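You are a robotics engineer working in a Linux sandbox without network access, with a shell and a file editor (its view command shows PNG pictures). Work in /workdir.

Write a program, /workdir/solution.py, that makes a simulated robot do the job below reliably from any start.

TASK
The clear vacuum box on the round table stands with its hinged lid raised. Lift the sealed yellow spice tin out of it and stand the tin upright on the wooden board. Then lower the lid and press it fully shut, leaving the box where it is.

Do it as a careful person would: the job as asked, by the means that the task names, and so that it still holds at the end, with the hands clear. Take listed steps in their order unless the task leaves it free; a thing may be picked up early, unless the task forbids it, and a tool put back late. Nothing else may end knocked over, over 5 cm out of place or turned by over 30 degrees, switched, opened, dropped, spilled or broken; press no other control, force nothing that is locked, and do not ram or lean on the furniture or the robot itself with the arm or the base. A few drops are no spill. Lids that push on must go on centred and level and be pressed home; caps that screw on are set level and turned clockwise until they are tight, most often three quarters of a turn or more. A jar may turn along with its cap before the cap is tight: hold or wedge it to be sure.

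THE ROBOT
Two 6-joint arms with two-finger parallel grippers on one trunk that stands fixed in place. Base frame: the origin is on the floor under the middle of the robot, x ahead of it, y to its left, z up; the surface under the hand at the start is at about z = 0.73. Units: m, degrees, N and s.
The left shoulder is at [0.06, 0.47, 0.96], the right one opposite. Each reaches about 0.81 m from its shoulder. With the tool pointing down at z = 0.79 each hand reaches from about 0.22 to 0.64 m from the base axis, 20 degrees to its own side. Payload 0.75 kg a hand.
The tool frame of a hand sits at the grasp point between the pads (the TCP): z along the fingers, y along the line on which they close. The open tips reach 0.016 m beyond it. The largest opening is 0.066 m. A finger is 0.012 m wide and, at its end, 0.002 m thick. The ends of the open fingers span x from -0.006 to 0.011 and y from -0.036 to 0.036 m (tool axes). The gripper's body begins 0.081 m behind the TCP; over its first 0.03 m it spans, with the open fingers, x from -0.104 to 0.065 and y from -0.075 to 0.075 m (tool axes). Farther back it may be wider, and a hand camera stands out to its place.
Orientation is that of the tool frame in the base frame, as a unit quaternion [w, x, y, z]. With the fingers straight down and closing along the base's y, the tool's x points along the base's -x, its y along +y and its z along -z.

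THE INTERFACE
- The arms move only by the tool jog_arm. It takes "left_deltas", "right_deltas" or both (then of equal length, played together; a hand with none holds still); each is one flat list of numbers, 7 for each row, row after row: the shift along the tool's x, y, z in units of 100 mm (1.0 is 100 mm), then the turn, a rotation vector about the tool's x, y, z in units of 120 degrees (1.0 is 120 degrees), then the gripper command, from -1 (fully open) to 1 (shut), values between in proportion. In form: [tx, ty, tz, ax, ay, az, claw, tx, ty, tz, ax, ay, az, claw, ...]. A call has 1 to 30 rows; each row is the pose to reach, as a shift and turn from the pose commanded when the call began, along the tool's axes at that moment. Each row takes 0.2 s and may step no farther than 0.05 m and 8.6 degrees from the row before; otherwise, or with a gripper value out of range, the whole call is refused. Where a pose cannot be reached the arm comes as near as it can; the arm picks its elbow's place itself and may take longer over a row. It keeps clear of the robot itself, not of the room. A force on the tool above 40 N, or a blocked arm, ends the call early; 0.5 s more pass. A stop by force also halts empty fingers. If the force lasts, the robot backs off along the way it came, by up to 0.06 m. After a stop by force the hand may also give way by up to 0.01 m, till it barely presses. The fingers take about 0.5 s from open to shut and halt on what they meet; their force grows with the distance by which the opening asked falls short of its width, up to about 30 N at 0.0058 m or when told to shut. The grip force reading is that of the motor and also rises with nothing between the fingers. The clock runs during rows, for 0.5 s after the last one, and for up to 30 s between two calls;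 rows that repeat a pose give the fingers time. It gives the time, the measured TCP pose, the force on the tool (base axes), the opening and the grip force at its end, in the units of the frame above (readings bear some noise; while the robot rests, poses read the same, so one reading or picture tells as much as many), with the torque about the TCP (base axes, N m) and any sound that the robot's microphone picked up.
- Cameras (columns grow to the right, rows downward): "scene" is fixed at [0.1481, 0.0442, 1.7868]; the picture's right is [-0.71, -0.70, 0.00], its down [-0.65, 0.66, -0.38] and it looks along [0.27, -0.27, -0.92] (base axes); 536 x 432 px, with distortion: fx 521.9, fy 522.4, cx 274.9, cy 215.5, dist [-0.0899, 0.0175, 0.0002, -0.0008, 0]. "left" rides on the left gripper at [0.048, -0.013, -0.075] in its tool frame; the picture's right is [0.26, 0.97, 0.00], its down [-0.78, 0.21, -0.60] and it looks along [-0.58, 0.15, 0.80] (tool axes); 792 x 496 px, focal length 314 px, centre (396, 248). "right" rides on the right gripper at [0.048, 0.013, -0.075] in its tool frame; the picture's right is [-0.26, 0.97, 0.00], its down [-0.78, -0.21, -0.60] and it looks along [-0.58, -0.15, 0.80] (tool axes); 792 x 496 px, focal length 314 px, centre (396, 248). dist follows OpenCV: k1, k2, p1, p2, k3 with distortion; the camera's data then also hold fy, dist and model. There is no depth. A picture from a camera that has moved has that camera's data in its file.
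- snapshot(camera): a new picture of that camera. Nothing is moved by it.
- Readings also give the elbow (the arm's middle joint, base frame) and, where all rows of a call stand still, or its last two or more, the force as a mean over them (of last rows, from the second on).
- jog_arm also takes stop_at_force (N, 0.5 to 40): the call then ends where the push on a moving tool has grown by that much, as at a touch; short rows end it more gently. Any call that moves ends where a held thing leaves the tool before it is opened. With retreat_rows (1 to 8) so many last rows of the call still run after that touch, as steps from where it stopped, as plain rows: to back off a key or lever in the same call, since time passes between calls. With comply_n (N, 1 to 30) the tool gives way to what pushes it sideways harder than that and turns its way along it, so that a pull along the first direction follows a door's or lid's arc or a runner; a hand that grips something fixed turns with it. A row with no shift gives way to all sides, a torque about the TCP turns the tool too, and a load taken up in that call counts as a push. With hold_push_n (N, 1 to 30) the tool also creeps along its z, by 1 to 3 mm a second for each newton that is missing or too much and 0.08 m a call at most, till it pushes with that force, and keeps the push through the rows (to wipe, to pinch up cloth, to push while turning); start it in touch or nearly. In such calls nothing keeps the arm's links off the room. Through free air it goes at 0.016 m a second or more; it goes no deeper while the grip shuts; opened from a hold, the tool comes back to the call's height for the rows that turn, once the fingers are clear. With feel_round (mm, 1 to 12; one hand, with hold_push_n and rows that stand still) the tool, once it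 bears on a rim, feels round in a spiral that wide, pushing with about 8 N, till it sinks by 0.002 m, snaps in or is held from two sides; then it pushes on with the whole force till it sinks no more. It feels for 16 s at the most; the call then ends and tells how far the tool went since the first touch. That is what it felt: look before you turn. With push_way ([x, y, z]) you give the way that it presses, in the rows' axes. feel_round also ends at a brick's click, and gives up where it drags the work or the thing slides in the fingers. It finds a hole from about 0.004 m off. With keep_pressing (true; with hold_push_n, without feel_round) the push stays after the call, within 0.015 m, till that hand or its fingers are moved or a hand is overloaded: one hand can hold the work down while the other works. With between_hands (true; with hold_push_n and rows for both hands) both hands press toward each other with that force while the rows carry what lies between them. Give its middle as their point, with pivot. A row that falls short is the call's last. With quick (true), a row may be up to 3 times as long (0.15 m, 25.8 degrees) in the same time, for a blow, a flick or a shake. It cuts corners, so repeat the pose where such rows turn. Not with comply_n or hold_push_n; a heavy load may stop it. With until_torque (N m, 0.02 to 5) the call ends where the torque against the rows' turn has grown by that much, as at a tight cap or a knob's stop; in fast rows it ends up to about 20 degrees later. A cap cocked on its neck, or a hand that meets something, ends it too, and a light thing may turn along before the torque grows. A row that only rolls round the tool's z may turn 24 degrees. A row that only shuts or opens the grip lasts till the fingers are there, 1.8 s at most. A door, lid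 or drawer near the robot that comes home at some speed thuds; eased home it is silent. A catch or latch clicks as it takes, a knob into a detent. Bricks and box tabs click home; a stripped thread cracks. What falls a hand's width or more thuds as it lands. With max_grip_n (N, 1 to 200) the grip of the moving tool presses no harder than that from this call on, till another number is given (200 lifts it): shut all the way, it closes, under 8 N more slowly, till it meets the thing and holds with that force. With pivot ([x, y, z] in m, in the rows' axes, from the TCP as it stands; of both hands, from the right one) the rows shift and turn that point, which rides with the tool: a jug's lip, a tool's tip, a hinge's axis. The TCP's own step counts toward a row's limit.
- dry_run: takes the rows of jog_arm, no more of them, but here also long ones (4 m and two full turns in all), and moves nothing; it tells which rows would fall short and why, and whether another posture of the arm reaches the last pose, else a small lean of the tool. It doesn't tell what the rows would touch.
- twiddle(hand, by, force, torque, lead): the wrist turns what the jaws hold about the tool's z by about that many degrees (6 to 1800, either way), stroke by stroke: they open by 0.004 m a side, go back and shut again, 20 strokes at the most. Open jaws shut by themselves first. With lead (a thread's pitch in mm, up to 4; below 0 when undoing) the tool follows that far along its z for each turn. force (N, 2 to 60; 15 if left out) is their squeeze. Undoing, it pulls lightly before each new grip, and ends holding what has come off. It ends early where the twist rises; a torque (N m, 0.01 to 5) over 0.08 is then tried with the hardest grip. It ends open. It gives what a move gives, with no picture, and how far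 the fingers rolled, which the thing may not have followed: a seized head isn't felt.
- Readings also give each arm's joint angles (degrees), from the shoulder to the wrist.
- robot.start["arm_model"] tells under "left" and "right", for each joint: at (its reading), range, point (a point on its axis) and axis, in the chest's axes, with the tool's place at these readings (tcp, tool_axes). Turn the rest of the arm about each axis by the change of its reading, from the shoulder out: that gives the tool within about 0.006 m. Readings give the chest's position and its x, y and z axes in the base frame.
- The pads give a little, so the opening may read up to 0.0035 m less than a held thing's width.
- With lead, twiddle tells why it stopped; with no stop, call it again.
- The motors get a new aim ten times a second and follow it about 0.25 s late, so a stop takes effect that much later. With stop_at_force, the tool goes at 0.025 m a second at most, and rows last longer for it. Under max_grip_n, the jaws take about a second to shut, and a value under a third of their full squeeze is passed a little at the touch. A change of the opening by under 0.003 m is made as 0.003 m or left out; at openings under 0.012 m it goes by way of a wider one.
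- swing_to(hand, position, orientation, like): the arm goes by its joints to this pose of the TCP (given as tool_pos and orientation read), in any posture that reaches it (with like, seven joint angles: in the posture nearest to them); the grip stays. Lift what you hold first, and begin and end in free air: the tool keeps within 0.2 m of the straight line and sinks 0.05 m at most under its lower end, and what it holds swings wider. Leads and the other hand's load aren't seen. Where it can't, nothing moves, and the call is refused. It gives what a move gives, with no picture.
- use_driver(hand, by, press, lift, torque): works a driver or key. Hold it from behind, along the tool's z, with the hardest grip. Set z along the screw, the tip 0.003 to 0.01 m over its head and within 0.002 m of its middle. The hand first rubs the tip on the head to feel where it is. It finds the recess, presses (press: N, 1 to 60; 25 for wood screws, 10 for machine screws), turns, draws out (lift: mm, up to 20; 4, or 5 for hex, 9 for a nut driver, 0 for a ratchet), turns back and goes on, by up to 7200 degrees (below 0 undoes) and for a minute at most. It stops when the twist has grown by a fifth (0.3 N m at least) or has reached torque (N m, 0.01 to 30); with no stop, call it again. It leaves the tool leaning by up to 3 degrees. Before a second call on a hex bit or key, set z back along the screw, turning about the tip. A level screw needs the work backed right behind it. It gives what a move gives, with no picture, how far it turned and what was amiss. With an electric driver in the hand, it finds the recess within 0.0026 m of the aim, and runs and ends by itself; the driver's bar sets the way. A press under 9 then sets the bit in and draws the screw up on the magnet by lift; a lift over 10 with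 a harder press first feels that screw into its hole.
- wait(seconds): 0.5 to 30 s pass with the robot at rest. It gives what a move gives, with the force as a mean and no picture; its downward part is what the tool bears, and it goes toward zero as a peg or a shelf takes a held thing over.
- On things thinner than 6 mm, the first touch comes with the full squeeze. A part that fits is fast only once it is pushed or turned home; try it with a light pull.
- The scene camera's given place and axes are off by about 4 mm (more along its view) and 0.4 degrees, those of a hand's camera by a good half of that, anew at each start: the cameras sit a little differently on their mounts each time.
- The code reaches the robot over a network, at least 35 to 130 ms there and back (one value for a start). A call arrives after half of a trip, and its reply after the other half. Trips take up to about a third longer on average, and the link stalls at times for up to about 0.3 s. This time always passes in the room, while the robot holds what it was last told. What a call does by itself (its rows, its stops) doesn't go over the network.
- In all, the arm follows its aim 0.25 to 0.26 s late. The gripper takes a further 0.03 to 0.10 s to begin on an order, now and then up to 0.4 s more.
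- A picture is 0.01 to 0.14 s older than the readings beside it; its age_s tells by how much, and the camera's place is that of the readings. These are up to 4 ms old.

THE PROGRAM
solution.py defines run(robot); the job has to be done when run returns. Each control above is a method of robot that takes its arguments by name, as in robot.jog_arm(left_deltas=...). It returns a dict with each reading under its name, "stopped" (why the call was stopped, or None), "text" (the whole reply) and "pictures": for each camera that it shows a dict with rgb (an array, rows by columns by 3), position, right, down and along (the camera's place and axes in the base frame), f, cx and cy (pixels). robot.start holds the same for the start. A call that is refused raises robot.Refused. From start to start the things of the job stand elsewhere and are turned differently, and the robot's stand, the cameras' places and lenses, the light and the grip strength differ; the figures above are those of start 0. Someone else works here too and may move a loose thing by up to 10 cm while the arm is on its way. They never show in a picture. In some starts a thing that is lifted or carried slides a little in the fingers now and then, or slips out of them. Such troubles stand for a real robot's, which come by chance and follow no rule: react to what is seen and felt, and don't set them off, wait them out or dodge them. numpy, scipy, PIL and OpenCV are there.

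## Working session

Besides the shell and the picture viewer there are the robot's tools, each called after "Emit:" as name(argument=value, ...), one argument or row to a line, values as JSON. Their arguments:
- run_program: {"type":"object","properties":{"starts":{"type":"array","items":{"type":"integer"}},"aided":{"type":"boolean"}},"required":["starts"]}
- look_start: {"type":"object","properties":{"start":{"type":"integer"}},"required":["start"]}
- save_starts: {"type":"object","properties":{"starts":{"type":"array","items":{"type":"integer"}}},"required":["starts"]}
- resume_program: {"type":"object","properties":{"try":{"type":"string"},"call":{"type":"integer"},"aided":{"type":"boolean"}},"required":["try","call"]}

Start 0 reads:
clock: 0.0
left_tool_pos: [0.2878, 0.04, 1.0899]
left_orientation: [-0.003, 0.001, 1.0, 0.006]
left_ft_force: [0.1, -1.6, -0.4]
left_wrist_torque: [-0.04, -0.01, 0.01]
left_opening: 0.066
left_gripper_force: 0.0
left_joint angles: [62.1, 31.7, 0.0, 37.7, 0.0, 111.4, 62.0]
left_elbow: [0.1579, 0.2861, 1.1839]
right_tool_pos: [0.3085, -0.2827, 1.1619]
right_orientation: [-0.004, 0.0, 1.0, -0.003]
right_ft_force: [0.6, -0.9, -0.1]
right_wrist_torque: [0.0, 0.01, -0.02]
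right_opening: 0.066
right_gripper_force: 0.0
right_joint angles: [37.0, -5.7, 0.0, 76.8, 0.1, 109.5, 37.0]
right_elbow: [0.0832, -0.452, 1.2638]
chest position: [0.0001, 0.0, 0.9601]
chest axes: [[1.0, 0.0, 0.0], [0.0, 1.0, 0.0], [0.0, 0.0, 1.0]]
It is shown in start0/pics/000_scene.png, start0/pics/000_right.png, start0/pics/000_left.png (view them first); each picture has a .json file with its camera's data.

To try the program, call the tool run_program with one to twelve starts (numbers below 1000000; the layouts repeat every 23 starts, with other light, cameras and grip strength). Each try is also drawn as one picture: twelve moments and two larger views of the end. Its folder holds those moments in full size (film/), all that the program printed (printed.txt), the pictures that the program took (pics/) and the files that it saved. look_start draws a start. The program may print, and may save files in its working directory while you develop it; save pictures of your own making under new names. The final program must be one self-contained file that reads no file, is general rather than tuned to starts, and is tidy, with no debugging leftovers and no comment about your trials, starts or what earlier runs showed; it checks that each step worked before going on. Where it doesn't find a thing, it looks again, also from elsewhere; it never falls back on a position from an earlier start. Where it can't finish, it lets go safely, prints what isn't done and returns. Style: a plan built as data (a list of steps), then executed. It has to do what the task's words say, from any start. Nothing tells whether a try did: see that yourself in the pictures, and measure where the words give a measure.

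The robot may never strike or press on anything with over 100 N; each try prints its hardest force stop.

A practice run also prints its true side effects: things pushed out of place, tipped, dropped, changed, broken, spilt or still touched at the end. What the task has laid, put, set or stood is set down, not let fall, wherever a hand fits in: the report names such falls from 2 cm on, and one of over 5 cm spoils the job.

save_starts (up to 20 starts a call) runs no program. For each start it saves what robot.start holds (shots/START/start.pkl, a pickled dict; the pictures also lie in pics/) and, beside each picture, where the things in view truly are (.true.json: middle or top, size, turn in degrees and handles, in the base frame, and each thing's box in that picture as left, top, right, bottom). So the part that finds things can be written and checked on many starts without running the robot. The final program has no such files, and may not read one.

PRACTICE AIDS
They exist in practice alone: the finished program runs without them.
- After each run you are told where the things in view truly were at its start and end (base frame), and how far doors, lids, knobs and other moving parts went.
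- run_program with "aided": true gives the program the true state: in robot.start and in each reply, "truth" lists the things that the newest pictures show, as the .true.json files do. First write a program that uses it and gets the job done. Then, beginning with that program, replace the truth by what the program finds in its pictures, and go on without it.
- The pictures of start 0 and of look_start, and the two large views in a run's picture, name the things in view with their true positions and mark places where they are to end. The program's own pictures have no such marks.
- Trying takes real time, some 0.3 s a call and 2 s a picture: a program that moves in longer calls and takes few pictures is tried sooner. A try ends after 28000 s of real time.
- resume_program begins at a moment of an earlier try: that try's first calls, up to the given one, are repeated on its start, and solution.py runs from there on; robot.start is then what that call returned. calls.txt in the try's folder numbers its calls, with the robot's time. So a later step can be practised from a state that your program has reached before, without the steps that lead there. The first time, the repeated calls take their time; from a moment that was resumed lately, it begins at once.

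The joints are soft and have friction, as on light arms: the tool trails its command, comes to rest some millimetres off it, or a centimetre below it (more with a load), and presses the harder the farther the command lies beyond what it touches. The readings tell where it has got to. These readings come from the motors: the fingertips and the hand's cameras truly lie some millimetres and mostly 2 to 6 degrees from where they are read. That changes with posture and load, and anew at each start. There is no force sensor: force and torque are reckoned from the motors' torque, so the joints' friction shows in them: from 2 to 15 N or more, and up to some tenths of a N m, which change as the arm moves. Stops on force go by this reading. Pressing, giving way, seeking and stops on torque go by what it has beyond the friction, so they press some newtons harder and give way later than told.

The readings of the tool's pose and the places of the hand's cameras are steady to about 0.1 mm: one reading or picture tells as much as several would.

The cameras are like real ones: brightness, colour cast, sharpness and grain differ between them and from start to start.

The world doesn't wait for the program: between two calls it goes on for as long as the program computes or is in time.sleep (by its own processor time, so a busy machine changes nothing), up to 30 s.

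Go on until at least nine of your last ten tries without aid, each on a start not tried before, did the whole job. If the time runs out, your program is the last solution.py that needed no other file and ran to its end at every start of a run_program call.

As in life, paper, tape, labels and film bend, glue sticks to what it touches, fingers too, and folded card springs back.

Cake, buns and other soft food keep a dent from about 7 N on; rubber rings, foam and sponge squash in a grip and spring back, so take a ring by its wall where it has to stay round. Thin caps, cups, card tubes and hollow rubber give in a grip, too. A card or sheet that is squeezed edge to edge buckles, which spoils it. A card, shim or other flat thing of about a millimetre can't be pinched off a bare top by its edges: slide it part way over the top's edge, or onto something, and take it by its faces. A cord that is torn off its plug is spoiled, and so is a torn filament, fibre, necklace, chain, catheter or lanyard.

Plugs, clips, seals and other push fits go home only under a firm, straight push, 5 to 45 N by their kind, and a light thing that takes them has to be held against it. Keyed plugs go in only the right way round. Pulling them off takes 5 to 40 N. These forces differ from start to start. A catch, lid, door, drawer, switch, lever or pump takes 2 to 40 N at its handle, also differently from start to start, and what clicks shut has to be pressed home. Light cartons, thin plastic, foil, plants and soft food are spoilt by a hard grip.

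```bash
cd /workdir; ls -laR . | head -50; cat start0/pics/*.json; nproc; python3 -c "import cv2,scipy,numpy;print(cv2.__version__,scipy.__version__,numpy.__version__)"; pip list 2>/dev/null
```

```text
.:
total 16
drwxr-xr-x  4 agent agent 4096 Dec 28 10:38 .
drwxr-xr-x 22 root  root  4096 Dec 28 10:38 ..
drwxr-xr-x  2 agent agent 4096 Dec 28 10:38 pics
drwxr-xr-x  3 agent agent 4096 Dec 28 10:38 start0

./pics:
total 8
drwxr-xr-x 2 agent agent 4096 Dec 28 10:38 .
drwxr-xr-x 4 agent agent 4096 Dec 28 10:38 ..

./start0:
total 12
drwxr-xr-x 3 agent agent 4096 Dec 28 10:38 .
drwxr-xr-x 4 agent agent 4096 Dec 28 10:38 ..
drwxr-xr-x 2 agent agent 4096 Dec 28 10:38 pics

./start0/pics:
total 1312
drwxr-xr-x 2 agent agent   4096 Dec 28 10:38 .
drwxr-xr-x 3 agent agent   4096 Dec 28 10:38 ..
-rw-r--r-- 1 agent agent    194 Jan  1  1970 000_left.json
-rw-r--r-- 1 agent agent 479651 Jan  1  1970 000_left.png
-rw-r--r-- 1 agent agent    201 Jan  1  1970 000_right.json
-rw-r--r-- 1 agent agent 497600 Jan  1  1970 000_right.png
-rw-r--r-- 1 agent agent    278 Jan  1  1970 000_scene.json
-rw-r--r-- 1 agent agent 336903 Jan  1  1970 000_scene.png
{"position": [0.2414, 0.0263, 1.1643], "right": [-0.2548, 0.9669, 0.0139], "down": [0.78, 0.197, 0.594], "along": [0.5716, 0.1622, -0.8043], "f": 314.0, "cx": 396.0, "cy": 248.0, "age_s": 0.082}{"position": [0.2625, -0.2695, 1.2365], "right": [0.2572, 0.9664, -0.0065], "down": [0.7802, -0.2036, 0.5915], "along": [0.5702, -0.1572, -0.8063], "f": 314.0, "cx": 396.0, "cy": 248.0, "age_s": 0.092}{"position": [0.1481, 0.0442, 1.7868], "right": [-0.7105, -0.7037, 0.0], "down": [-0.6499, 0.6562, -0.3834], "along": [0.2698, -0.2724, -0.9236], "f": 521.9, "cx": 274.9, "cy": 215.5, "fy": 522.4, "dist": [-0.0899, 0.0175, 0.0002, -0.0008, 0], "model":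 "radial", "age_s": 0.105}2
4.12.0 1.16.1 2.3.5
```

View /workdir/start0/pics/000_scene.png

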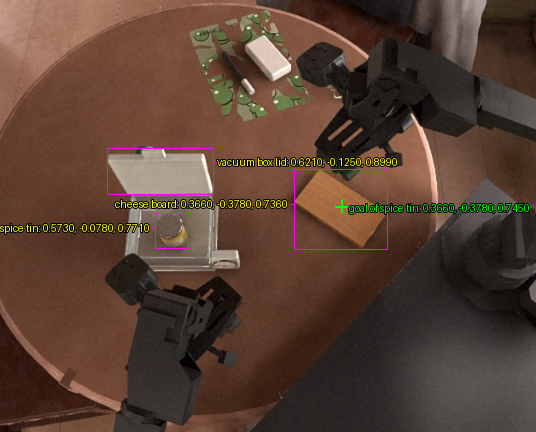

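View /workdir/start0/pics/000_right.png

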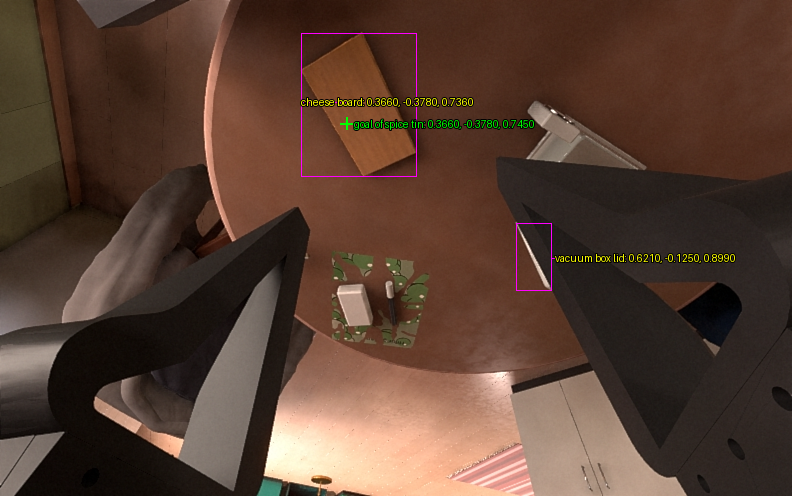

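View /workdir/start0/pics/000_left.png

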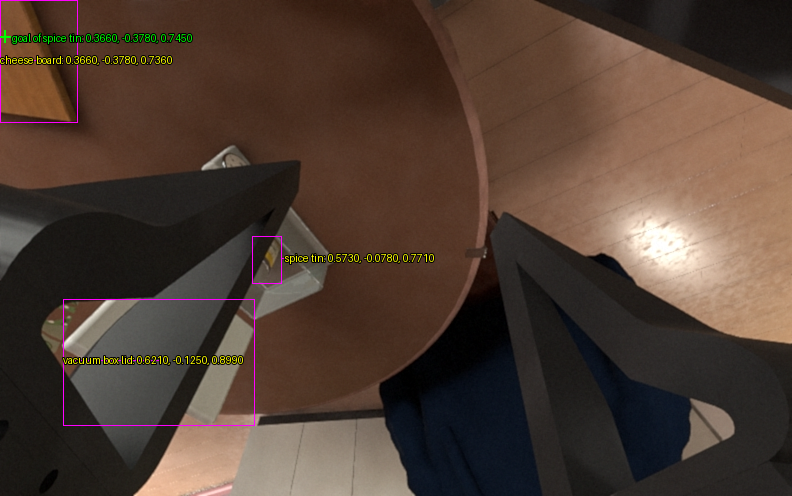

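Emit:
save_starts(
  starts=[0,1,2,3,4,5,6,7,8,9,10,11,12,13,14,15,16,17,18,19],
)

```text
shots/0: start.pkl, pics/000_scene.true.json, pics/000_right.true.json, pics/000_left.true.json
shots/1: start.pkl, pics/000_scene.true.json, pics/000_right.true.json, pics/000_left.true.json
shots/2: start.pkl, pics/000_scene.true.json, pics/000_right.true.json, pics/000_left.true.json
shots/3: start.pkl, pics/000_scene.true.json, pics/000_right.true.json, pics/000_left.true.json
shots/4: start.pkl, pics/000_scene.true.json, pics/000_right.true.json, pics/000_left.true.json
shots/5: start.pkl, pics/000_scene.true.json, pics/000_right.true.json, pics/000_left.true.json
shots/6: start.pkl, pics/000_scene.true.json, pics/000_right.true.json, pics/000_left.true.json
shots/7: start.pkl, pics/000_scene.true.json, pics/000_right.true.json, pics/000_left.true.json
shots/8: start.pkl, pics/000_scene.true.json, pics/000_right.true.json, pics/000_left.true.json
shots/9: start.pkl, pics/000_scene.true.json, pics/000_right.true.json, pics/000_left.true.json
shots/10: start.pkl, pics/000_scene.true.json, pics/000_right.true.json, pics/000_left.true.json
shots/11: start.pkl, pics/000_scene.true.json, pics/000_right.true.json, pics/000_left.true.json
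shots/12: start.pkl, pics/000_scene.true.json, pics/000_right.true.json, pics/000_left.true.json
shots/13: start.pkl, pics/000_scene.true.json, pics/000_right.true.json, pics/000_left.true.json
shots/14: start.pkl, pics/000_scene.true.json, pics/000_right.true.json, pics/000_left.true.json
shots/15: start.pkl, pics/000_scene.true.json, pics/000_right.true.json, pics/000_left.true.json
shots/16: start.pkl, pics/000_scene.true.json, pics/000_right.true.json, pics/000_left.true.json
shots/17: start.pkl, pics/000_scene.true.json, pics/000_right.true.json, pics/000_left.true.json
shots/18: start.pkl, pics/000_scene.true.json, pics/000_right.true.json, pics/000_left.true.json
shots/19: start.pkl, pics/000_scene.true.json, pics/000_right.true.json, pics/000_left.true.json
```

```bash
cd /workdir; ls -R shots/0; cat shots/0/pics/*.true.json; python3 -c "
import pickle
s=pickle.load(open('shots/0/start.pkl','rb'))
for k,v in s.items():
    if k=='pictures':
        for c,p in v.items(): print(c,{a:(b if a!='rgb' else b.shape) for a,b in p.items()})
    else: print(k,repr(v))
"
```

```text
shots/0:
pics
start.pkl

shots/0/pics:
000_left.json
000_left.png
000_left.true.json
000_right.json
000_right.png
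000_right.true.json
000_scene.json
000_scene.png
000_scene.true.json
{"time_s": 0.0, "things": [{"name": "spice tin", "centre": [0.573, -0.078, 0.771], "size": [0.052, 0.052, 0.07], "yaw": -135.0, "tilt": 0, "foot_top_z": [0.736, 0.806], "box": [252, 236, 281, 283]}, {"name": "cheese board", "centre": [0.366, -0.378, 0.736], "size": [0.18, 0.1, 0.012], "yaw": -172.0, "tilt": 0, "foot_top_z": [0.73, 0.742], "box": [0, 0, 77, 122]}, {"name": "vacuum box lid", "centre": [0.621, -0.125, 0.899], "handles": [[0.62, -0.125, 0.985]], "moves": "turns", "axis": [0.71, 0.71, 0.0], "pivot": [0.626, -0.131, 0.822], "now": 90.0, "shut_open": [0.0, 90.0], "box": [63, 299, 254, 425]}]}{"time_s": 0.0, "things": [{"name": "spice tin", "centre": [0.573, -0.078, 0.771], "size": [0.052, 0.052, 0.07], "yaw": -135.0, "tilt": 0, "foot_top_z": [0.736, 0.806]}, {"name": "cheese board", "centre": [0.366, -0.378, 0.736], "size": [0.18, 0.1, 0.012], "yaw": -172.0, "tilt": 0, "foot_top_z": [0.73, 0.742], "box": [301, 33, 416, 176]}, {"name": "vacuum box lid", "centre": [0.621, -0.125, 0.899], "handles": [[0.62, -0.125, 0.985]], "moves": "turns", "axis": [0.71, 0.71, 0.0], "pivot": [0.626, -0.131, 0.822], "now": 90.0, "shut_open": [0.0, 90.0], "box": [516, 223, 551, 290]}]}{"time_s": 0.0, "things": [{"name": "spice tin", "centre": [0.573, -0.078, 0.771], "size": [0.052, 0.052, 0.07], "yaw": -135.0, "tilt": 0, "foot_top_z": [0.736, 0.806], "box": [155, 213, 187, 248]}, {"name": "cheese board", "centre": [0.366, -0.378, 0.736], "size": [0.18, 0.1, 0.012], "yaw": -172.0, "tilt": 0, "foot_top_z": [0.73, 0.742], "box": [294, 169, 387, 249]}, {"name": "vacuum box lid", "centre": [0.621, -0.125, 0.899], "handles": [[0.62, -0.125, 0.985]], "moves": "turns", "axis": [0.71, 0.71, 0.0], "pivot": [0.626, -0.131,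 0.822], "now": 90.0, "shut_open": [0.0, 90.0], "box": [107, 148, 213, 194]}]}stopped None
text 'clock: 0.0\nleft_tool_pos: [0.2878, 0.04, 1.0899]\nleft_orientation: [-0.003, 0.001, 1.0, 0.006]\nleft_ft_force: [0.1, -1.6, -0.4]\nleft_wrist_torque: [-0.04, -0.01, 0.01]\nleft_opening: 0.066\nleft_gripper_force: 0.0\nleft_joint angles: [62.1, 31.7, 0.0, 37.7, 0.0, 111.4, 62.0]\nleft_elbow: [0.1579, 0.2861, 1.1839]\nright_tool_pos: [0.3085, -0.2827, 1.1619]\nright_orientation: [-0.004, 0.0, 1.0, -0.003]\nright_ft_force: [0.6, -0.9, -0.1]\nright_wrist_torque: [0.0, 0.01, -0.02]\nright_opening: 0.066\nright_gripper_force: 0.0\nright_joint angles: [37.0, -5.7, 0.0, 76.8, 0.1, 109.5, 37.0]\nright_elbow: [0.0832, -0.452, 1.2638]\nchest position: [0.0001, 0.0, 0.9601]\nchest axes: [[1.0, 0.0, 0.0], [0.0, 1.0, 0.0], [0.0, 0.0, 1.0]]'
clock 0.0
left_tool_pos [0.2878, 0.04, 1.0899]
left_orientation [-0.003, 0.001, 1.0, 0.006]
left_ft_force [0.1, -1.6, -0.4]
left_wrist_torque [-0.04, -0.01, 0.01]
left_opening 0.066
left_gripper_force 0.0
left_joint angles [62.1, 31.7, 0.0, 37.7, 0.0, 111.4, 62.0]
left_elbow [0.1579, 0.2861, 1.1839]
right_tool_pos [0.3085, -0.2827, 1.1619]
right_orientation [-0.004, 0.0, 1.0, -0.003]
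right_ft_force [0.6, -0.9, -0.1]
right_wrist_torque [0.0, 0.01, -0.02]
right_opening 0.066
right_gripper_force 0.0
right_joint angles [37.0, -5.7, 0.0, 76.8, 0.1, 109.5, 37.0]
right_elbow [0.0832, -0.452, 1.2638]
chest position [0.0001, 0.0, 0.9601]
chest axes [[1.0, 0.0, 0.0], [0.0, 1.0, 0.0], [0.0, 0.0, 1.0]]
scene {'position': array([0.1481, 0.0442, 1.7868]), 'right': array([-0.7105, -0.7037,  0.    ]), 'down': array([-0.6499,  0.6562, -0.3834]), 'along': array([ 0.2698, -0.2724, -0.9236]), 'f': 521.9, 'cx': 274.9, 'cy': 215.5, 'fy': 522.4, 'dist': array([-0.0899,  0.0175,  0.0002, -0.0008,  0.    ]), 'model': 'radial', 'age_s': 0.105, 'rgb': (432, 536, 3)}
right {'position': array([ 0.2625, -0.2695,  1.2365]), 'right': array([ 0.2572,  0.9664, -0.0065]), 'down': array([ 0.7802, -0.2036,  0.5915]), 'along': array([ 0.5702, -0.1572, -0.8063]), 'f': 314.0, 'cx': 396.0, 'cy': 248.0, 'age_s': 0.092, 'rgb': (496, 792, 3)}
left {'position': array([0.2414, 0.0263, 1.1643]), 'right': array([-0.2548,  0.9669,  0.0139]), 'down': array([0.78 , 0.197, 0.594]), 'along': array([ 0.5716,  0.1622, -0.8043]), 'f': 314.0, 'cx': 396.0, 'cy': 248.0, 'age_s': 0.082, 'rgb': (496, 792, 3)}
arm_model {'left': {'at': [62.09, 31.73, 0.0, 37.66, 0.03, 111.44, 61.98], 'range': [[-175.0, 175.0], [-104.0, 70.0], [0.0, 0.0], [2.0, 178.0], [-175.0, 175.0], [-105.0, 126.0], [-175.0, 175.0]], 'point': [[0.06, 0.47, -0.048], [0.06, 0.47, 0.0], [0.06, 0.47, 0.0], [0.1576, 0.2858, 0.2238], [0.2452, 0.1204, 0.2942], [0.289, 0.0377, 0.3295], [0.2883, 0.039, 0.2247]], 'axis': [[0.0, 0.0, -1.0], [0.8837, 0.4681, 0.0], [0.0, 0.0, 0.0], [0.8837, 0.4681, 0.0], [-0.4382, 0.8271, -0.352], [0.8837, 0.468, -0.0005], [0.0072, -0.0125, 0.9999]], 'slides': [False, False, False, False, False, False, False], 'tcp': [0.2877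, 0.0402, 0.1297], 'tool_axes': [[-1.0, 0.0012, 0.0064], [0.0013, 0.9999, 0.0125], [-0.0064, 0.0125, -0.9999]]}, 'right': {'at': [36.97, -5.74, 0.0, 76.81, 0.08, 109.47, 36.99], 'range': [[-175.0, 175.0], [-104.0, 70.0], [0.0, 0.0], [2.0, 178.0], [-175.0, 175.0], [-105.0, 126.0], [-175.0, 175.0]], 'point': [[0.06, -0.47, -0.0481], [0.06, -0.47, 0.0], [0.06, -0.47, 0.0], [0.0834, -0.4524, 0.3045], [0.2345, -0.3386, 0.3693], [0.3101, -0.2817, 0.4018], [0.3092, -0.2822, 0.297]], 'axis': [[0.0, 0.0, 1.0], [-0.6014, 0.7989, 0.0], [0.0, 0.0, 0.0], [-0.6014, 0.7989, 0.0], [0.7557, 0.5689, 0.3244], [-0.6018, 0.7987, 0.0013], [-0.0083, -0.0047, -1.0]], 'slides': [False, False, False, False, False, False, False], 'tcp': [0.3085, -0.2827, 0.202], 'tool_axes': [[-1.0, 0.0007, 0.0075], [0.0007, 1.0, -0.0047], [-0.0075, -0.0047, -1.0]]}}
```

Emit:
save_starts(
  starts=[20,21,22,23,24,25,26,27,28,29,30,31,32,33,34,35,36,37,38,39],
)

```text
shots/20: start.pkl, pics/000_scene.true.json, pics/000_right.true.json, pics/000_left.true.json
shots/21: start.pkl, pics/000_scene.true.json, pics/000_right.true.json, pics/000_left.true.json
shots/22: start.pkl, pics/000_scene.true.json, pics/000_right.true.json, pics/000_left.true.json
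shots/23: start.pkl, pics/000_scene.true.json, pics/000_right.true.json, pics/000_left.true.json
shots/24: start.pkl, pics/000_scene.true.json, pics/000_right.true.json, pics/000_left.true.json
shots/25: start.pkl, pics/000_scene.true.json, pics/000_right.true.json, pics/000_left.true.json
shots/26: start.pkl, pics/000_scene.true.json, pics/000_right.true.json, pics/000_left.true.json
shots/27: start.pkl, pics/000_scene.true.json, pics/000_right.true.json, pics/000_left.true.json
shots/28: start.pkl, pics/000_scene.true.json, pics/000_right.true.json, pics/000_left.true.json
shots/29: start.pkl, pics/000_scene.true.json, pics/000_right.true.json, pics/000_left.true.json
shots/30: start.pkl, pics/000_scene.true.json, pics/000_right.true.json, pics/000_left.true.json
shots/31: start.pkl, pics/000_scene.true.json, pics/000_right.true.json, pics/000_left.true.json
shots/32: start.pkl, pics/000_scene.true.json, pics/000_right.true.json, pics/000_left.true.json
shots/33: start.pkl, pics/000_scene.true.json, pics/000_right.true.json, pics/000_left.true.json
shots/34: start.pkl, pics/000_scene.true.json, pics/000_right.true.json, pics/000_left.true.json
shots/35: start.pkl, pics/000_scene.true.json, pics/000_right.true.json, pics/000_left.true.json
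shots/36: start.pkl, pics/000_scene.true.json, pics/000_right.true.json, pics/000_left.true.json
shots/37: start.pkl, pics/000_scene.true.json, pics/000_right.true.json, pics/000_left.true.json
shots/38: start.pkl, pics/000_scene.true.json, pics/000_right.true.json, pics/000_left.true.json
shots/39: start.pkl, pics/000_scene.true.json, pics/000_right.true.json, pics/000_left.true.json
```

```bash
cd /workdir; mkdir -p v; cat > tab.py <<'E'
import json,pickle,numpy as np
for i in range(40):
    s=pickle.load(open(f'shots/{i}/start.pkl','rb'))
    th={}
    for c in ['left','right','scene']:
        for t in json.load(open(f'shots/{i}/pics/000_{c}.true.json'))['things']: th[t['name']]=t
    t=th.get('spice tin',{});b=th.get('cheese board',{});l=th.get('vacuum box lid',{})
    print(i,'tin',t.get('centre'),t.get('size'),t.get('yaw'),'| brd',b.get('centre'),b.get('size'),b.get('yaw'),'| lid',l.get('pivot'),l.get('axis'),l.get('handles'),l.get('now'),l.get('shut_open'),[k for k in th if k not in('spice tin','cheese board','vacuum box lid')])
for i in range(40):
    s=pickle.load(open(f'shots/{i}/start.pkl','rb'))
    p=s['pictures']['scene']
    print(i,s['left_tool_pos'],s['right_tool_pos'],p['position'],p['along'],p['f'],p['rgb'].shape,s['chest position'],s['arm_model']['left']['point'][1])
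E
python3 tab.py
python3 -c "
import cv2,numpy as np
for k in range(4):
    ims=[cv2.imread(f'shots/{i}/pics/000_scene.png') for i in range(k*6,k*6+6)]
    ims=[cv2.resize(a,(536,432)) for a in ims]
    cv2.imwrite(f'v/m{k}.png',np.vstack([np.hstack(ims[:3]),np.hstack(ims[3:])]))
"
```

```text
0 tin [0.573, -0.078, 0.771] [0.052, 0.052, 0.07] -135.0 | brd [0.366, -0.378, 0.736] [0.18, 0.1, 0.012] -172.0 | lid [0.626, -0.131, 0.822] [0.71, 0.71, 0.0] [[0.62, -0.125, 0.985]] 90.0 [0.0, 90.0] []
1 tin [0.443, 0.052, 0.771] [0.052, 0.052, 0.07] -135.0 | brd [0.342, -0.235, 0.736] [0.18, 0.1, 0.012] -66.0 | lid [0.496, -0.001, 0.822] [0.71, 0.71, 0.0] [[0.49, 0.005, 0.985]] 90.0 [0.0, 90.0] ['vacuum box air key', 'vacuum box pump', 'vacuum box']
2 tin [0.439, 0.056, 0.771] [0.052, 0.052, 0.07] -135.0 | brd [0.284, -0.224, 0.736] [0.18, 0.1, 0.012] 19.0 | lid [0.492, 0.003, 0.822] [0.71, 0.71, 0.0] [[0.486, 0.009, 0.985]] 90.0 [0.0, 90.0] ['vacuum box pump', 'vacuum box']
3 tin [0.544, 0.021, 0.771] [0.052, 0.052, 0.07] -135.0 | brd [0.262, -0.121, 0.736] [0.18, 0.1, 0.012] 145.0 | lid [0.598, -0.032, 0.822] [0.71, 0.71, 0.0] [[0.592, -0.026, 0.985]] 90.0 [0.0, 90.0] []
4 tin [0.53, -0.035, 0.771] [0.052, 0.052, 0.07] -135.0 | brd [0.357, -0.341, 0.736] [0.18, 0.1, 0.012] -32.0 | lid [0.583, -0.088, 0.822] [0.71, 0.71, 0.0] [[0.578, -0.083, 0.985]] 90.0 [0.0, 90.0] ['vacuum box pump', 'vacuum box']
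5 tin [0.511, 0.054, 0.771] [0.052, 0.052, 0.07] -135.0 | brd [0.296, -0.203, 0.736] [0.18, 0.1, 0.012] -154.0 | lid [0.564, 0.001, 0.822] [0.71, 0.71, 0.0] [[0.559, 0.007, 0.985]] 90.0 [0.0, 90.0] ['vacuum box', 'vacuum box pump']
6 tin [0.457, 0.038, 0.771] [0.052, 0.052, 0.07] -135.0 | brd [0.388, -0.216, 0.736] [0.18, 0.1, 0.012] 124.0 | lid [0.51, -0.015, 0.822] [0.71, 0.71, 0.0] [[0.504, -0.009, 0.985]] 90.0 [0.0, 90.0] ['vacuum box air key', 'vacuum box pump', 'vacuum box']
7 tin [0.45, -0.016, 0.771] [0.052, 0.052, 0.07] -135.0 | brd [0.319, -0.272, 0.736] [0.18, 0.1, 0.012] 157.0 | lid [0.503, -0.069, 0.822] [0.71, 0.71, 0.0] [[0.498, -0.064, 0.985]] 90.0 [0.0, 90.0] ['vacuum box pump', 'vacuum box']
8 tin [0.436, 0.3, 0.771] [0.052, 0.052, 0.07] -90.0 | brd [0.378, -0.045, 0.736] [0.18, 0.1, 0.012] -162.0 | lid [0.511, 0.3, 0.822] [0.0, 1.0, 0.0] [[0.503, 0.3, 0.985]] 90.0 [0.0, 90.0] ['vacuum box pump', 'vacuum box']
9 tin [0.467, 0.098, 0.771] [0.052, 0.052, 0.07] -135.0 | brd [0.298, -0.173, 0.736] [0.18, 0.1, 0.012] -151.0 | lid [0.52, 0.045, 0.822] [0.71, 0.71, 0.0] [[0.515, 0.051, 0.985]] 90.0 [0.0, 90.0] ['vacuum box pump', 'vacuum box']
10 tin [0.569, -0.003, 0.771] [0.052, 0.052, 0.07] -135.0 | brd [0.312, -0.165, 0.736] [0.18, 0.1, 0.012] -56.0 | lid [0.622, -0.056, 0.822] [0.71, 0.71, 0.0] [[0.616, -0.05, 0.985]] 90.0 [0.0, 90.0] []
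11 tin [0.469, 0.096, 0.771] [0.052, 0.052, 0.07] -135.0 | brd [0.288, -0.163, 0.736] [0.18, 0.1, 0.012] 82.0 | lid [0.523, 0.043, 0.822] [0.71, 0.71, 0.0] [[0.517, 0.049, 0.985]] 90.0 [0.0, 90.0] ['vacuum box pump', 'vacuum box']
12 tin [0.559, -0.064, 0.771] [0.052, 0.052, 0.07] -135.0 | brd [0.264, -0.209, 0.736] [0.18, 0.1, 0.012] 119.0 | lid [0.612, -0.117, 0.822] [0.71, 0.71, 0.0] [[0.607, -0.112, 0.985]] 90.0 [0.0, 90.0] ['vacuum box pump', 'vacuum box']
13 tin [0.506, 0.131, 0.771] [0.052, 0.052, 0.07] -135.0 | brd [0.295, -0.05, 0.736] [0.18, 0.1, 0.012] 116.0 | lid [0.559, 0.078, 0.822] [0.71, 0.71, 0.0] [[0.553, 0.083, 0.985]] 90.0 [0.0, 90.0] ['vacuum box pump', 'vacuum box']
14 tin [0.53, -0.035, 0.771] [0.052, 0.052, 0.07] -135.0 | brd [0.308, -0.286, 0.736] [0.18, 0.1, 0.012] -18.0 | lid [0.583, -0.088, 0.822] [0.71, 0.71, 0.0] [[0.578, -0.083, 0.985]] 90.0 [0.0, 90.0] ['vacuum box pump', 'vacuum box']
15 tin [0.554, 0.012, 0.771] [0.052, 0.052, 0.07] -135.0 | brd [0.369, -0.238, 0.736] [0.18, 0.1, 0.012] -80.0 | lid [0.607, -0.041, 0.822] [0.71, 0.71, 0.0] [[0.601, -0.035, 0.985]] 90.0 [0.0, 90.0] ['vacuum box', 'vacuum box pump']
16 tin [0.42, 0.146, 0.771] [0.052, 0.052, 0.07] -135.0 | brd [0.315, -0.091, 0.736] [0.18, 0.1, 0.012] 139.0 | lid [0.473, 0.093, 0.822] [0.71, 0.71, 0.0] [[0.467, 0.098, 0.985]] 90.0 [0.0, 90.0] ['vacuum box pump', 'vacuum box', 'folded glasses']
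17 tin [0.556, 0.01, 0.771] [0.052, 0.052, 0.07] -135.0 | brd [0.398, -0.24, 0.736] [0.18, 0.1, 0.012] 126.0 | lid [0.609, -0.043, 0.822] [0.71, 0.71, 0.0] [[0.603, -0.037, 0.985]] 90.0 [0.0, 90.0] ['vacuum box']
18 tin [0.422, 0.073, 0.771] [0.052, 0.052, 0.07] -135.0 | brd [0.257, -0.221, 0.736] [0.18, 0.1, 0.012] -146.0 | lid [0.475, 0.02, 0.822] [0.71, 0.71, 0.0] [[0.47, 0.025, 0.985]] 90.0 [0.0, 90.0] ['vacuum box pump', 'vacuum box']
19 tin [0.523, 0.043, 0.771] [0.052, 0.052, 0.07] -135.0 | brd [0.312, -0.217, 0.736] [0.18, 0.1, 0.012] 125.0 | lid [0.576, -0.01, 0.822] [0.71, 0.71, 0.0] [[0.571, -0.005, 0.985]] 90.0 [0.0, 90.0] ['vacuum box', 'vacuum box pump']
20 tin [0.406, 0.3, 0.771] [0.052, 0.052, 0.07] -90.0 | brd [0.388, -0.061, 0.736] [0.18, 0.1, 0.012] 175.0 | lid [0.481, 0.3, 0.822] [0.0, 1.0, 0.0] [[0.473, 0.3, 0.985]] 90.0 [0.0, 90.0] ['vacuum box pump', 'vacuum box']
21 tin [0.49, -0.066, 0.771] [0.052, 0.052, 0.07] -135.0 | brd [0.37, -0.293, 0.736] [0.18, 0.1, 0.012] -82.0 | lid [0.543, -0.119, 0.822] [0.71, 0.71, 0.0] [[0.537, -0.113, 0.985]] 90.0 [0.0, 90.0] ['vacuum box pump', 'vacuum box']
22 tin [0.574, -0.079, 0.771] [0.052, 0.052, 0.07] -135.0 | brd [0.419, -0.344, 0.736] [0.18, 0.1, 0.012] -169.0 | lid [0.627, -0.132, 0.822] [0.71, 0.71, 0.0] [[0.622, -0.127, 0.985]] 90.0 [0.0, 90.0] ['vacuum box pump', 'vacuum box']
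23 tin [0.573, -0.078, 0.771] [0.052, 0.052, 0.07] -135.0 | brd [0.366, -0.378, 0.736] [0.18, 0.1, 0.012] -172.0 | lid [0.626, -0.131, 0.822] [0.71, 0.71, 0.0] [[0.62, -0.125, 0.985]] 90.0 [0.0, 90.0] ['vacuum box pump', 'vacuum box']
24 tin [0.443, 0.052, 0.771] [0.052, 0.052, 0.07] -135.0 | brd [0.342, -0.235, 0.736] [0.18, 0.1, 0.012] -66.0 | lid [0.496, -0.001, 0.822] [0.71, 0.71, 0.0] [[0.49, 0.005, 0.985]] 90.0 [0.0, 90.0] ['vacuum box pump', 'vacuum box']
25 tin [0.439, 0.056, 0.771] [0.052, 0.052, 0.07] -135.0 | brd [0.284, -0.224, 0.736] [0.18, 0.1, 0.012] 19.0 | lid [0.492, 0.003, 0.822] [0.71, 0.71, 0.0] [[0.486, 0.008, 0.985]] 90.0 [0.0, 90.0] ['vacuum box pump', 'vacuum box']
26 tin [0.544, 0.021, 0.771] [0.052, 0.052, 0.07] -135.0 | brd [0.262, -0.121, 0.736] [0.18, 0.1, 0.012] 145.0 | lid [0.598, -0.032, 0.822] [0.71, 0.71, 0.0] [[0.592, -0.026, 0.985]] 90.0 [0.0, 90.0] ['vacuum box']
27 tin [0.53, -0.035, 0.771] [0.052, 0.052, 0.07] -135.0 | brd [0.357, -0.342, 0.736] [0.18, 0.1, 0.012] -32.0 | lid [0.583, -0.088, 0.822] [0.71, 0.71, 0.0] [[0.578, -0.083, 0.985]] 90.0 [0.0, 90.0] ['vacuum box pump', 'vacuum box']
28 tin [0.511, 0.055, 0.771] [0.052, 0.052, 0.07] -135.0 | brd [0.296, -0.203, 0.736] [0.18, 0.1, 0.012] -154.0 | lid [0.564, 0.002, 0.822] [0.71, 0.71, 0.0] [[0.559, 0.007, 0.985]] 90.0 [0.0, 90.0] ['vacuum box']
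29 tin [0.457, 0.038, 0.771] [0.052, 0.052, 0.07] -135.0 | brd [0.388, -0.216, 0.736] [0.18, 0.1, 0.012] 124.0 | lid [0.51, -0.015, 0.822] [0.71, 0.71, 0.0] [[0.504, -0.009, 0.985]] 90.0 [0.0, 90.0] ['vacuum box pump', 'vacuum box']
30 tin [0.45, -0.016, 0.771] [0.052, 0.052, 0.07] -135.0 | brd [0.319, -0.272, 0.736] [0.18, 0.1, 0.012] 157.0 | lid [0.503, -0.069, 0.822] [0.71, 0.71, 0.0] [[0.498, -0.064, 0.985]] 90.0 [0.0, 90.0] ['vacuum box pump', 'vacuum box']
31 tin [0.436, 0.3, 0.771] [0.052, 0.052, 0.07] -90.0 | brd [0.378, -0.045, 0.736] [0.18, 0.1, 0.012] -162.0 | lid [0.511, 0.3, 0.822] [0.0, 1.0, 0.0] [[0.503, 0.3, 0.985]] 90.0 [0.0, 90.0] ['vacuum box pump', 'vacuum box']
32 tin [0.467, 0.098, 0.771] [0.052, 0.052, 0.07] -135.0 | brd [0.298, -0.172, 0.736] [0.18, 0.1, 0.012] -151.0 | lid [0.52, 0.045, 0.822] [0.71, 0.71, 0.0] [[0.515, 0.051, 0.985]] 90.0 [0.0, 90.0] ['vacuum box pump', 'vacuum box']
33 tin [0.569, -0.003, 0.771] [0.052, 0.052, 0.07] -135.0 | brd [0.312, -0.165, 0.736] [0.18, 0.1, 0.012] -56.0 | lid [0.622, -0.056, 0.822] [0.71, 0.71, 0.0] [[0.616, -0.05, 0.985]] 90.0 [0.0, 90.0] []
34 tin [0.469, 0.096, 0.771] [0.052, 0.052, 0.07] -135.0 | brd [0.288, -0.163, 0.736] [0.18, 0.1, 0.012] 82.0 | lid [0.523, 0.043, 0.822] [0.71, 0.71, 0.0] [[0.517, 0.049, 0.985]] 90.0 [0.0, 90.0] ['vacuum box pump', 'vacuum box']
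35 tin [0.559, -0.064, 0.771] [0.052, 0.052, 0.07] -135.0 | brd [0.264, -0.209, 0.736] [0.18, 0.1, 0.012] 119.0 | lid [0.612, -0.117, 0.822] [0.71, 0.71, 0.0] [[0.607, -0.112, 0.985]] 90.0 [0.0, 90.0] ['vacuum box']
36 tin [0.506, 0.131, 0.771] [0.052, 0.052, 0.07] -135.0 | brd [0.295, -0.05, 0.736] [0.18, 0.1, 0.012] 116.0 | lid [0.559, 0.078, 0.822] [0.71, 0.71, 0.0] [[0.553, 0.083, 0.985]] 90.0 [0.0, 90.0] ['vacuum box pump', 'vacuum box']
37 tin [0.53, -0.035, 0.771] [0.052, 0.052, 0.07] -135.0 | brd [0.308, -0.286, 0.736] [0.18, 0.1, 0.012] -18.0 | lid [0.583, -0.088, 0.822] [0.71, 0.71, 0.0] [[0.578, -0.083, 0.985]] 90.0 [0.0, 90.0] ['vacuum box pump', 'vacuum box']
38 tin [0.554, 0.012, 0.771] [0.052, 0.052, 0.07] -135.0 | brd [0.369, -0.238, 0.736] [0.18, 0.1, 0.012] -80.0 | lid [0.607, -0.041, 0.822] [0.71, 0.71, 0.0] [[0.601, -0.035, 0.985]] 90.0 [0.0, 90.0] ['vacuum box', 'vacuum box pump']
39 tin [0.42, 0.146, 0.771] [0.052, 0.052, 0.07] -135.0 | brd [0.315, -0.091, 0.736] [0.18, 0.1, 0.012] 139.0 | lid [0.473, 0.093, 0.822] [0.71, 0.71, 0.0] [[0.467, 0.098, 0.985]] 90.0 [0.0, 90.0] ['vacuum box pump', 'vacuum box']
0 [0.2878, 0.04, 1.0899] [0.3085, -0.2827, 1.1619] [0.1481 0.0442 1.7868] [ 0.2698 -0.2724 -0.9236] 521.9 (432, 536, 3) [0.0001, 0.0, 0.9601] [0.06, 0.47, 0.0]
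1 [0.2702, 0.1064, 1.0908] [0.2696, -0.1068, 1.0908] [ 0.5157 -0.4451  2.0826] [-0.1743  0.3005 -0.9377] 537.0 (432, 536, 3) [-0.0, -0.0001, 0.9599] [0.06, 0.47, 0.0]
2 [0.3171, 0.1583, 1.0909] [0.2604, -0.128, 1.0915] [ 0.0271 -0.053   1.7832] [ 3.464e-01 -2.000e-04 -9.381e-01] 444.3 (432, 536, 3) [-0.0001, 0.0001, 0.96] [0.06, 0.47, 0.0]
3 [0.2603, 0.127, 1.0911] [0.2634, -0.1211, 1.1289] [ 0.117  -0.0236  1.7879] [ 0.2899 -0.0309 -0.9565] 371.6 (432, 536, 3) [0.0, 0.0, 0.9599] [0.06, 0.47, 0.0]
4 [0.2754, 0.0928, 1.0907] [0.3018, -0.185, 1.0918] [ 0.1941 -0.2025  1.8143] [ 0.2101  0.103  -0.9722] 419.4 (432, 536, 3) [-0.0001, -0.0001, 0.9599] [0.06, 0.47, 0.0]
5 [0.3131, 0.1665, 1.0911] [0.2623, -0.1238, 1.0909] [ 0.0378 -0.0918  1.7738] [ 0.3665  0.0702 -0.9278] 388.7 (432, 536, 3) [0.0001, -0.0, 0.9601] [0.06, 0.47, 0.0]
6 [0.2684, 0.1109, 1.1244] [0.2639, -0.1209, 1.0916] [ 0.5753 -0.4335  2.064 ] [-0.2053  0.3007 -0.9314] 537.0 (432, 536, 3) [-0.0, 0.0002, 0.96] [0.06, 0.47, 0.0]
7 [0.2827, 0.066, 1.0904] [0.3465, -0.2347, 1.0913] [-0.0488 -0.1433  1.7471] [ 0.4637  0.0529 -0.8844] 453.4 (432, 536, 3) [0.0001, -0.0, 0.96] [0.06, 0.47, 0.0]
8 [0.2792, 0.3115, 1.1357] [0.3003, -0.47, 1.1583] [ 0.0824 -0.1993  1.8844] [ 0.3671  0.1219 -0.9221] 429.9 (432, 536, 3) [0.0001, -0.0001, 0.96] [0.06, 0.47, 0.0]
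9 [0.2599, 0.13, 1.0903] [0.2725, -0.0987, 1.0908] [0.0201 0.3427 2.0609] [ 0.2231 -0.3149 -0.9225] 537.0 (432, 536, 3) [-0.0, 0.0001, 0.96] [0.06, 0.47, 0.0]
10 [0.2764, 0.0889, 1.1176] [0.2703, -0.106, 1.0915] [ 0.0991 -0.0795  1.7709] [ 0.3296  0.0878 -0.94  ] 371.1 (432, 536, 3) [-0.0001, 0.0001, 0.96] [0.06, 0.47, 0.0]
11 [0.2926, 0.2008, 1.1347] [0.2713, -0.1028, 1.0915] [ 0.0875 -0.0893  1.7778] [ 0.268   0.1144 -0.9566] 387.4 (432, 536, 3) [-0.0001, -0.0, 0.96] [0.06, 0.47, 0.0]
12 [0.2779, 0.0845, 1.1111] [0.3481, -0.2326, 1.0917] [ 0.2488 -0.0951  1.81  ] [ 0.1472 -0.0376 -0.9884] 386.0 (432, 536, 3) [0.0003, -0.0001, 0.96] [0.06, 0.47, 0.0]
13 [0.3023, 0.1854, 1.1153] [0.2861, -0.0483, 1.0901] [-0.1377 -0.1102  2.0621] [ 0.4093  0.1238 -0.904 ] 537.0 (432, 536, 3) [0.0001, 0.0001, 0.9601] [0.06, 0.47, 0.0]
14 [0.2813, 0.0715, 1.0908] [0.2965, -0.1946, 1.0916] [ 0.132  -0.1364  1.7924] [ 0.2533  0.0948 -0.9627] 388.5 (432, 536, 3) [-0.0, -0.0002, 0.9601] [0.06, 0.47, 0.0]
15 [0.2748, 0.0939, 1.0907] [0.2689, -0.1084, 1.0907] [0.2445 0.031  1.7894] [ 0.1548 -0.1473 -0.9769] 536.1 (432, 536, 3) [-0.0001, 0.0001, 0.9599] [0.06, 0.47, 0.0]
16 [0.3318, 0.255, 1.1204] [0.3005, -0.4699, 1.1577] [ 0.0129 -0.0256  1.8204] [ 0.3269 -0.0872 -0.941 ] 413.3 (432, 536, 3) [-0.0001, 0.0, 0.9602] [0.06, 0.47, 0.0]
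17 [0.2813, 0.0716, 1.1128] [0.2636, -0.1212, 1.0915] [ 0.0865 -0.2071  1.736 ] [ 0.3935  0.182  -0.9011] 408.5 (432, 536, 3) [0.0, 0.0, 0.9599] [0.06, 0.47, 0.0]
18 [0.3121, 0.1679, 1.0907] [0.2665, -0.1137, 1.0914] [0.0338 0.0175 1.7829] [ 0.3246 -0.102  -0.9403] 511.6 (432, 536, 3) [0.0002, 0.0, 0.9599] [0.06, 0.47, 0.0]
19 [0.3166, 0.1593, 1.0915] [0.3113, -0.1698, 1.1279] [ 5.0000e-04 -1.0960e-01  1.7467e+00] [ 0.4305  0.0802 -0.899 ] 389.3 (432, 536, 3) [0.0001, -0.0, 0.9601] [0.06, 0.47, 0.0]
20 [0.3279, 0.3677, 1.1432] [0.3006, -0.47, 1.1582] [ 0.1727 -0.1427  1.8932] [ 0.1437  0.2824 -0.9485] 429.8 (432, 536, 3) [0.0001, 0.0, 0.96] [0.06, 0.47, 0.0]
21 [0.2869, 0.042, 1.09] [0.3028, -0.1835, 1.0914] [ 0.3728 -0.091   1.8133] [-0.0766 -0.0278 -0.9967] 465.0 (432, 536, 3) [0.0001, -0.0, 0.96] [0.06, 0.47, 0.0]
22 [0.2897, 0.023, 1.0904] [0.327, -0.2612, 1.0923] [0.3004 0.078  1.7883] [ 0.1525 -0.3118 -0.9378] 537.0 (432, 536, 3) [0.0002, -0.0, 0.9599] [0.06, 0.47, 0.0]
23 [0.2887, 0.0303, 1.0898] [0.3343, -0.2513, 1.0918] [0.1205 0.0084 1.7884] [ 0.3193 -0.2456 -0.9153] 514.9 (432, 536, 3) [-0.0, 0.0001, 0.9599] [0.06, 0.47, 0.0]
24 [0.3108, 0.1706, 1.1288] [0.2707, -0.1034, 1.0911] [0.3292 0.1544 1.7793] [ 0.0021 -0.2538 -0.9673] 537.0 (432, 536, 3) [-0.0, 0.0001, 0.9599] [0.06, 0.47, 0.0]
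25 [0.2658, 0.1167, 1.0908] [0.262, -0.1245, 1.0914] [ 9.2400e-02 -3.0000e-04  1.7954e+00] [ 0.2647 -0.0944 -0.9597] 515.5 (432, 536, 3) [0.0001, 0.0001, 0.9601] [0.06, 0.47, 0.0]
26 [0.2755, 0.0894, 1.0904] [0.2575, -0.1334, 1.1364] [-0.1208 -0.1854  2.0725] [ 0.3914  0.1323 -0.9107] 531.7 (432, 536, 3) [0.0, 0.0001, 0.9599] [0.06, 0.47, 0.0]
27 [0.2781, 0.0839, 1.0908] [0.3442, -0.238, 1.0915] [0.0383 0.0964 2.1123] [ 0.2578 -0.2129 -0.9424] 537.0 (432, 536, 3) [0.0001, 0.0001, 0.9601] [0.06, 0.47, 0.0]
28 [0.3072, 0.1767, 1.1259] [0.2727, -0.0987, 1.0905] [0.0213 0.1036 1.7523] [ 0.403  -0.2376 -0.8838] 521.9 (432, 536, 3) [-0.0001, -0.0001, 0.9601] [0.06, 0.47, 0.0]
29 [0.2747, 0.094, 1.0907] [0.3109, -0.1704, 1.0914] [0.3105 0.021  1.7964] [-0.0197 -0.087  -0.996 ] 537.0 (432, 536, 3) [-0.0, 0.0, 0.9602] [0.06, 0.47, 0.0]
30 [0.28, 0.076, 1.0903] [0.2996, -0.1891, 1.0912] [ 0.0391 -0.1738  1.7772] [ 0.3459  0.1046 -0.9324] 441.9 (432, 536, 3) [-0.0001, -0.0001, 0.9599] [0.06, 0.47, 0.0]
31 [0.3969, 0.4414, 1.0923] [0.3004, -0.4701, 1.1585] [0.1316 0.1259 1.894 ] [ 0.2541  0.033  -0.9666] 537.0 (432, 536, 3) [0.0, 0.0001, 0.96] [0.06, 0.47, 0.0]
32 [0.3065, 0.1783, 1.0911] [0.2765, -0.0874, 1.0905] [ 0.0414 -0.003   1.7686] [ 0.3642 -0.0214 -0.9311] 438.3 (432, 536, 3) [0.0001, 0.0001, 0.96] [0.06, 0.47, 0.0]
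33 [0.2712, 0.1045, 1.0906] [0.26, -0.1286, 1.0919] [ 0.0274 -0.0231  1.7453] [ 0.4419 -0.0439 -0.896 ] 387.6 (432, 536, 3) [-0.0, -0.0002, 0.96] [0.06, 0.47, 0.0]
34 [0.3129, 0.1672, 1.1236] [0.2716, -0.102, 1.0915] [ 0.169  -0.0316  1.7936] [ 0.1685  0.075  -0.9829] 379.4 (432, 536, 3) [0.0, -0.0, 0.9599] [0.06, 0.47, 0.0]
35 [0.2879, 0.0385, 1.0893] [0.257, -0.1349, 1.1325] [ 0.0345 -0.028   1.756 ] [ 0.3995 -0.1261 -0.908 ] 384.8 (432, 536, 3) [0.0, -0.0001, 0.9601] [0.06, 0.47, 0.0]
36 [0.3044, 0.1819, 1.092] [0.2857, -0.049, 1.0901] [0.3231 0.3495 2.1045] [ 0.0104 -0.2475 -0.9688] 537.0 (432, 536, 3) [-0.0001, -0.0001, 0.9599] [0.06, 0.47, 0.0]
37 [0.2817, 0.07, 1.0907] [0.3047, -0.1815, 1.0914] [ 0.2516 -0.2313  1.8039] [ 0.1428  0.1185 -0.9826] 420.5 (432, 536, 3) [0.0001, 0.0001, 0.9601] [0.06, 0.47, 0.0]
38 [0.2803, 0.0767, 1.0907] [0.2669, -0.1133, 1.0911] [0.3977 0.1498 1.7672] [ 0.0184 -0.2799 -0.9598] 537.0 (432, 536, 3) [0.0004, -0.0001, 0.96] [0.06, 0.47, 0.0]
39 [0.3436, 0.2393, 1.0916] [0.2891, -0.0238, 1.0895] [0.1475 0.0737 1.7639] [ 0.2119 -0.0579 -0.9756] 514.7 (432, 536, 3) [-0.0001, 0.0001, 0.9601] [0.06, 0.47, 0.0]
```

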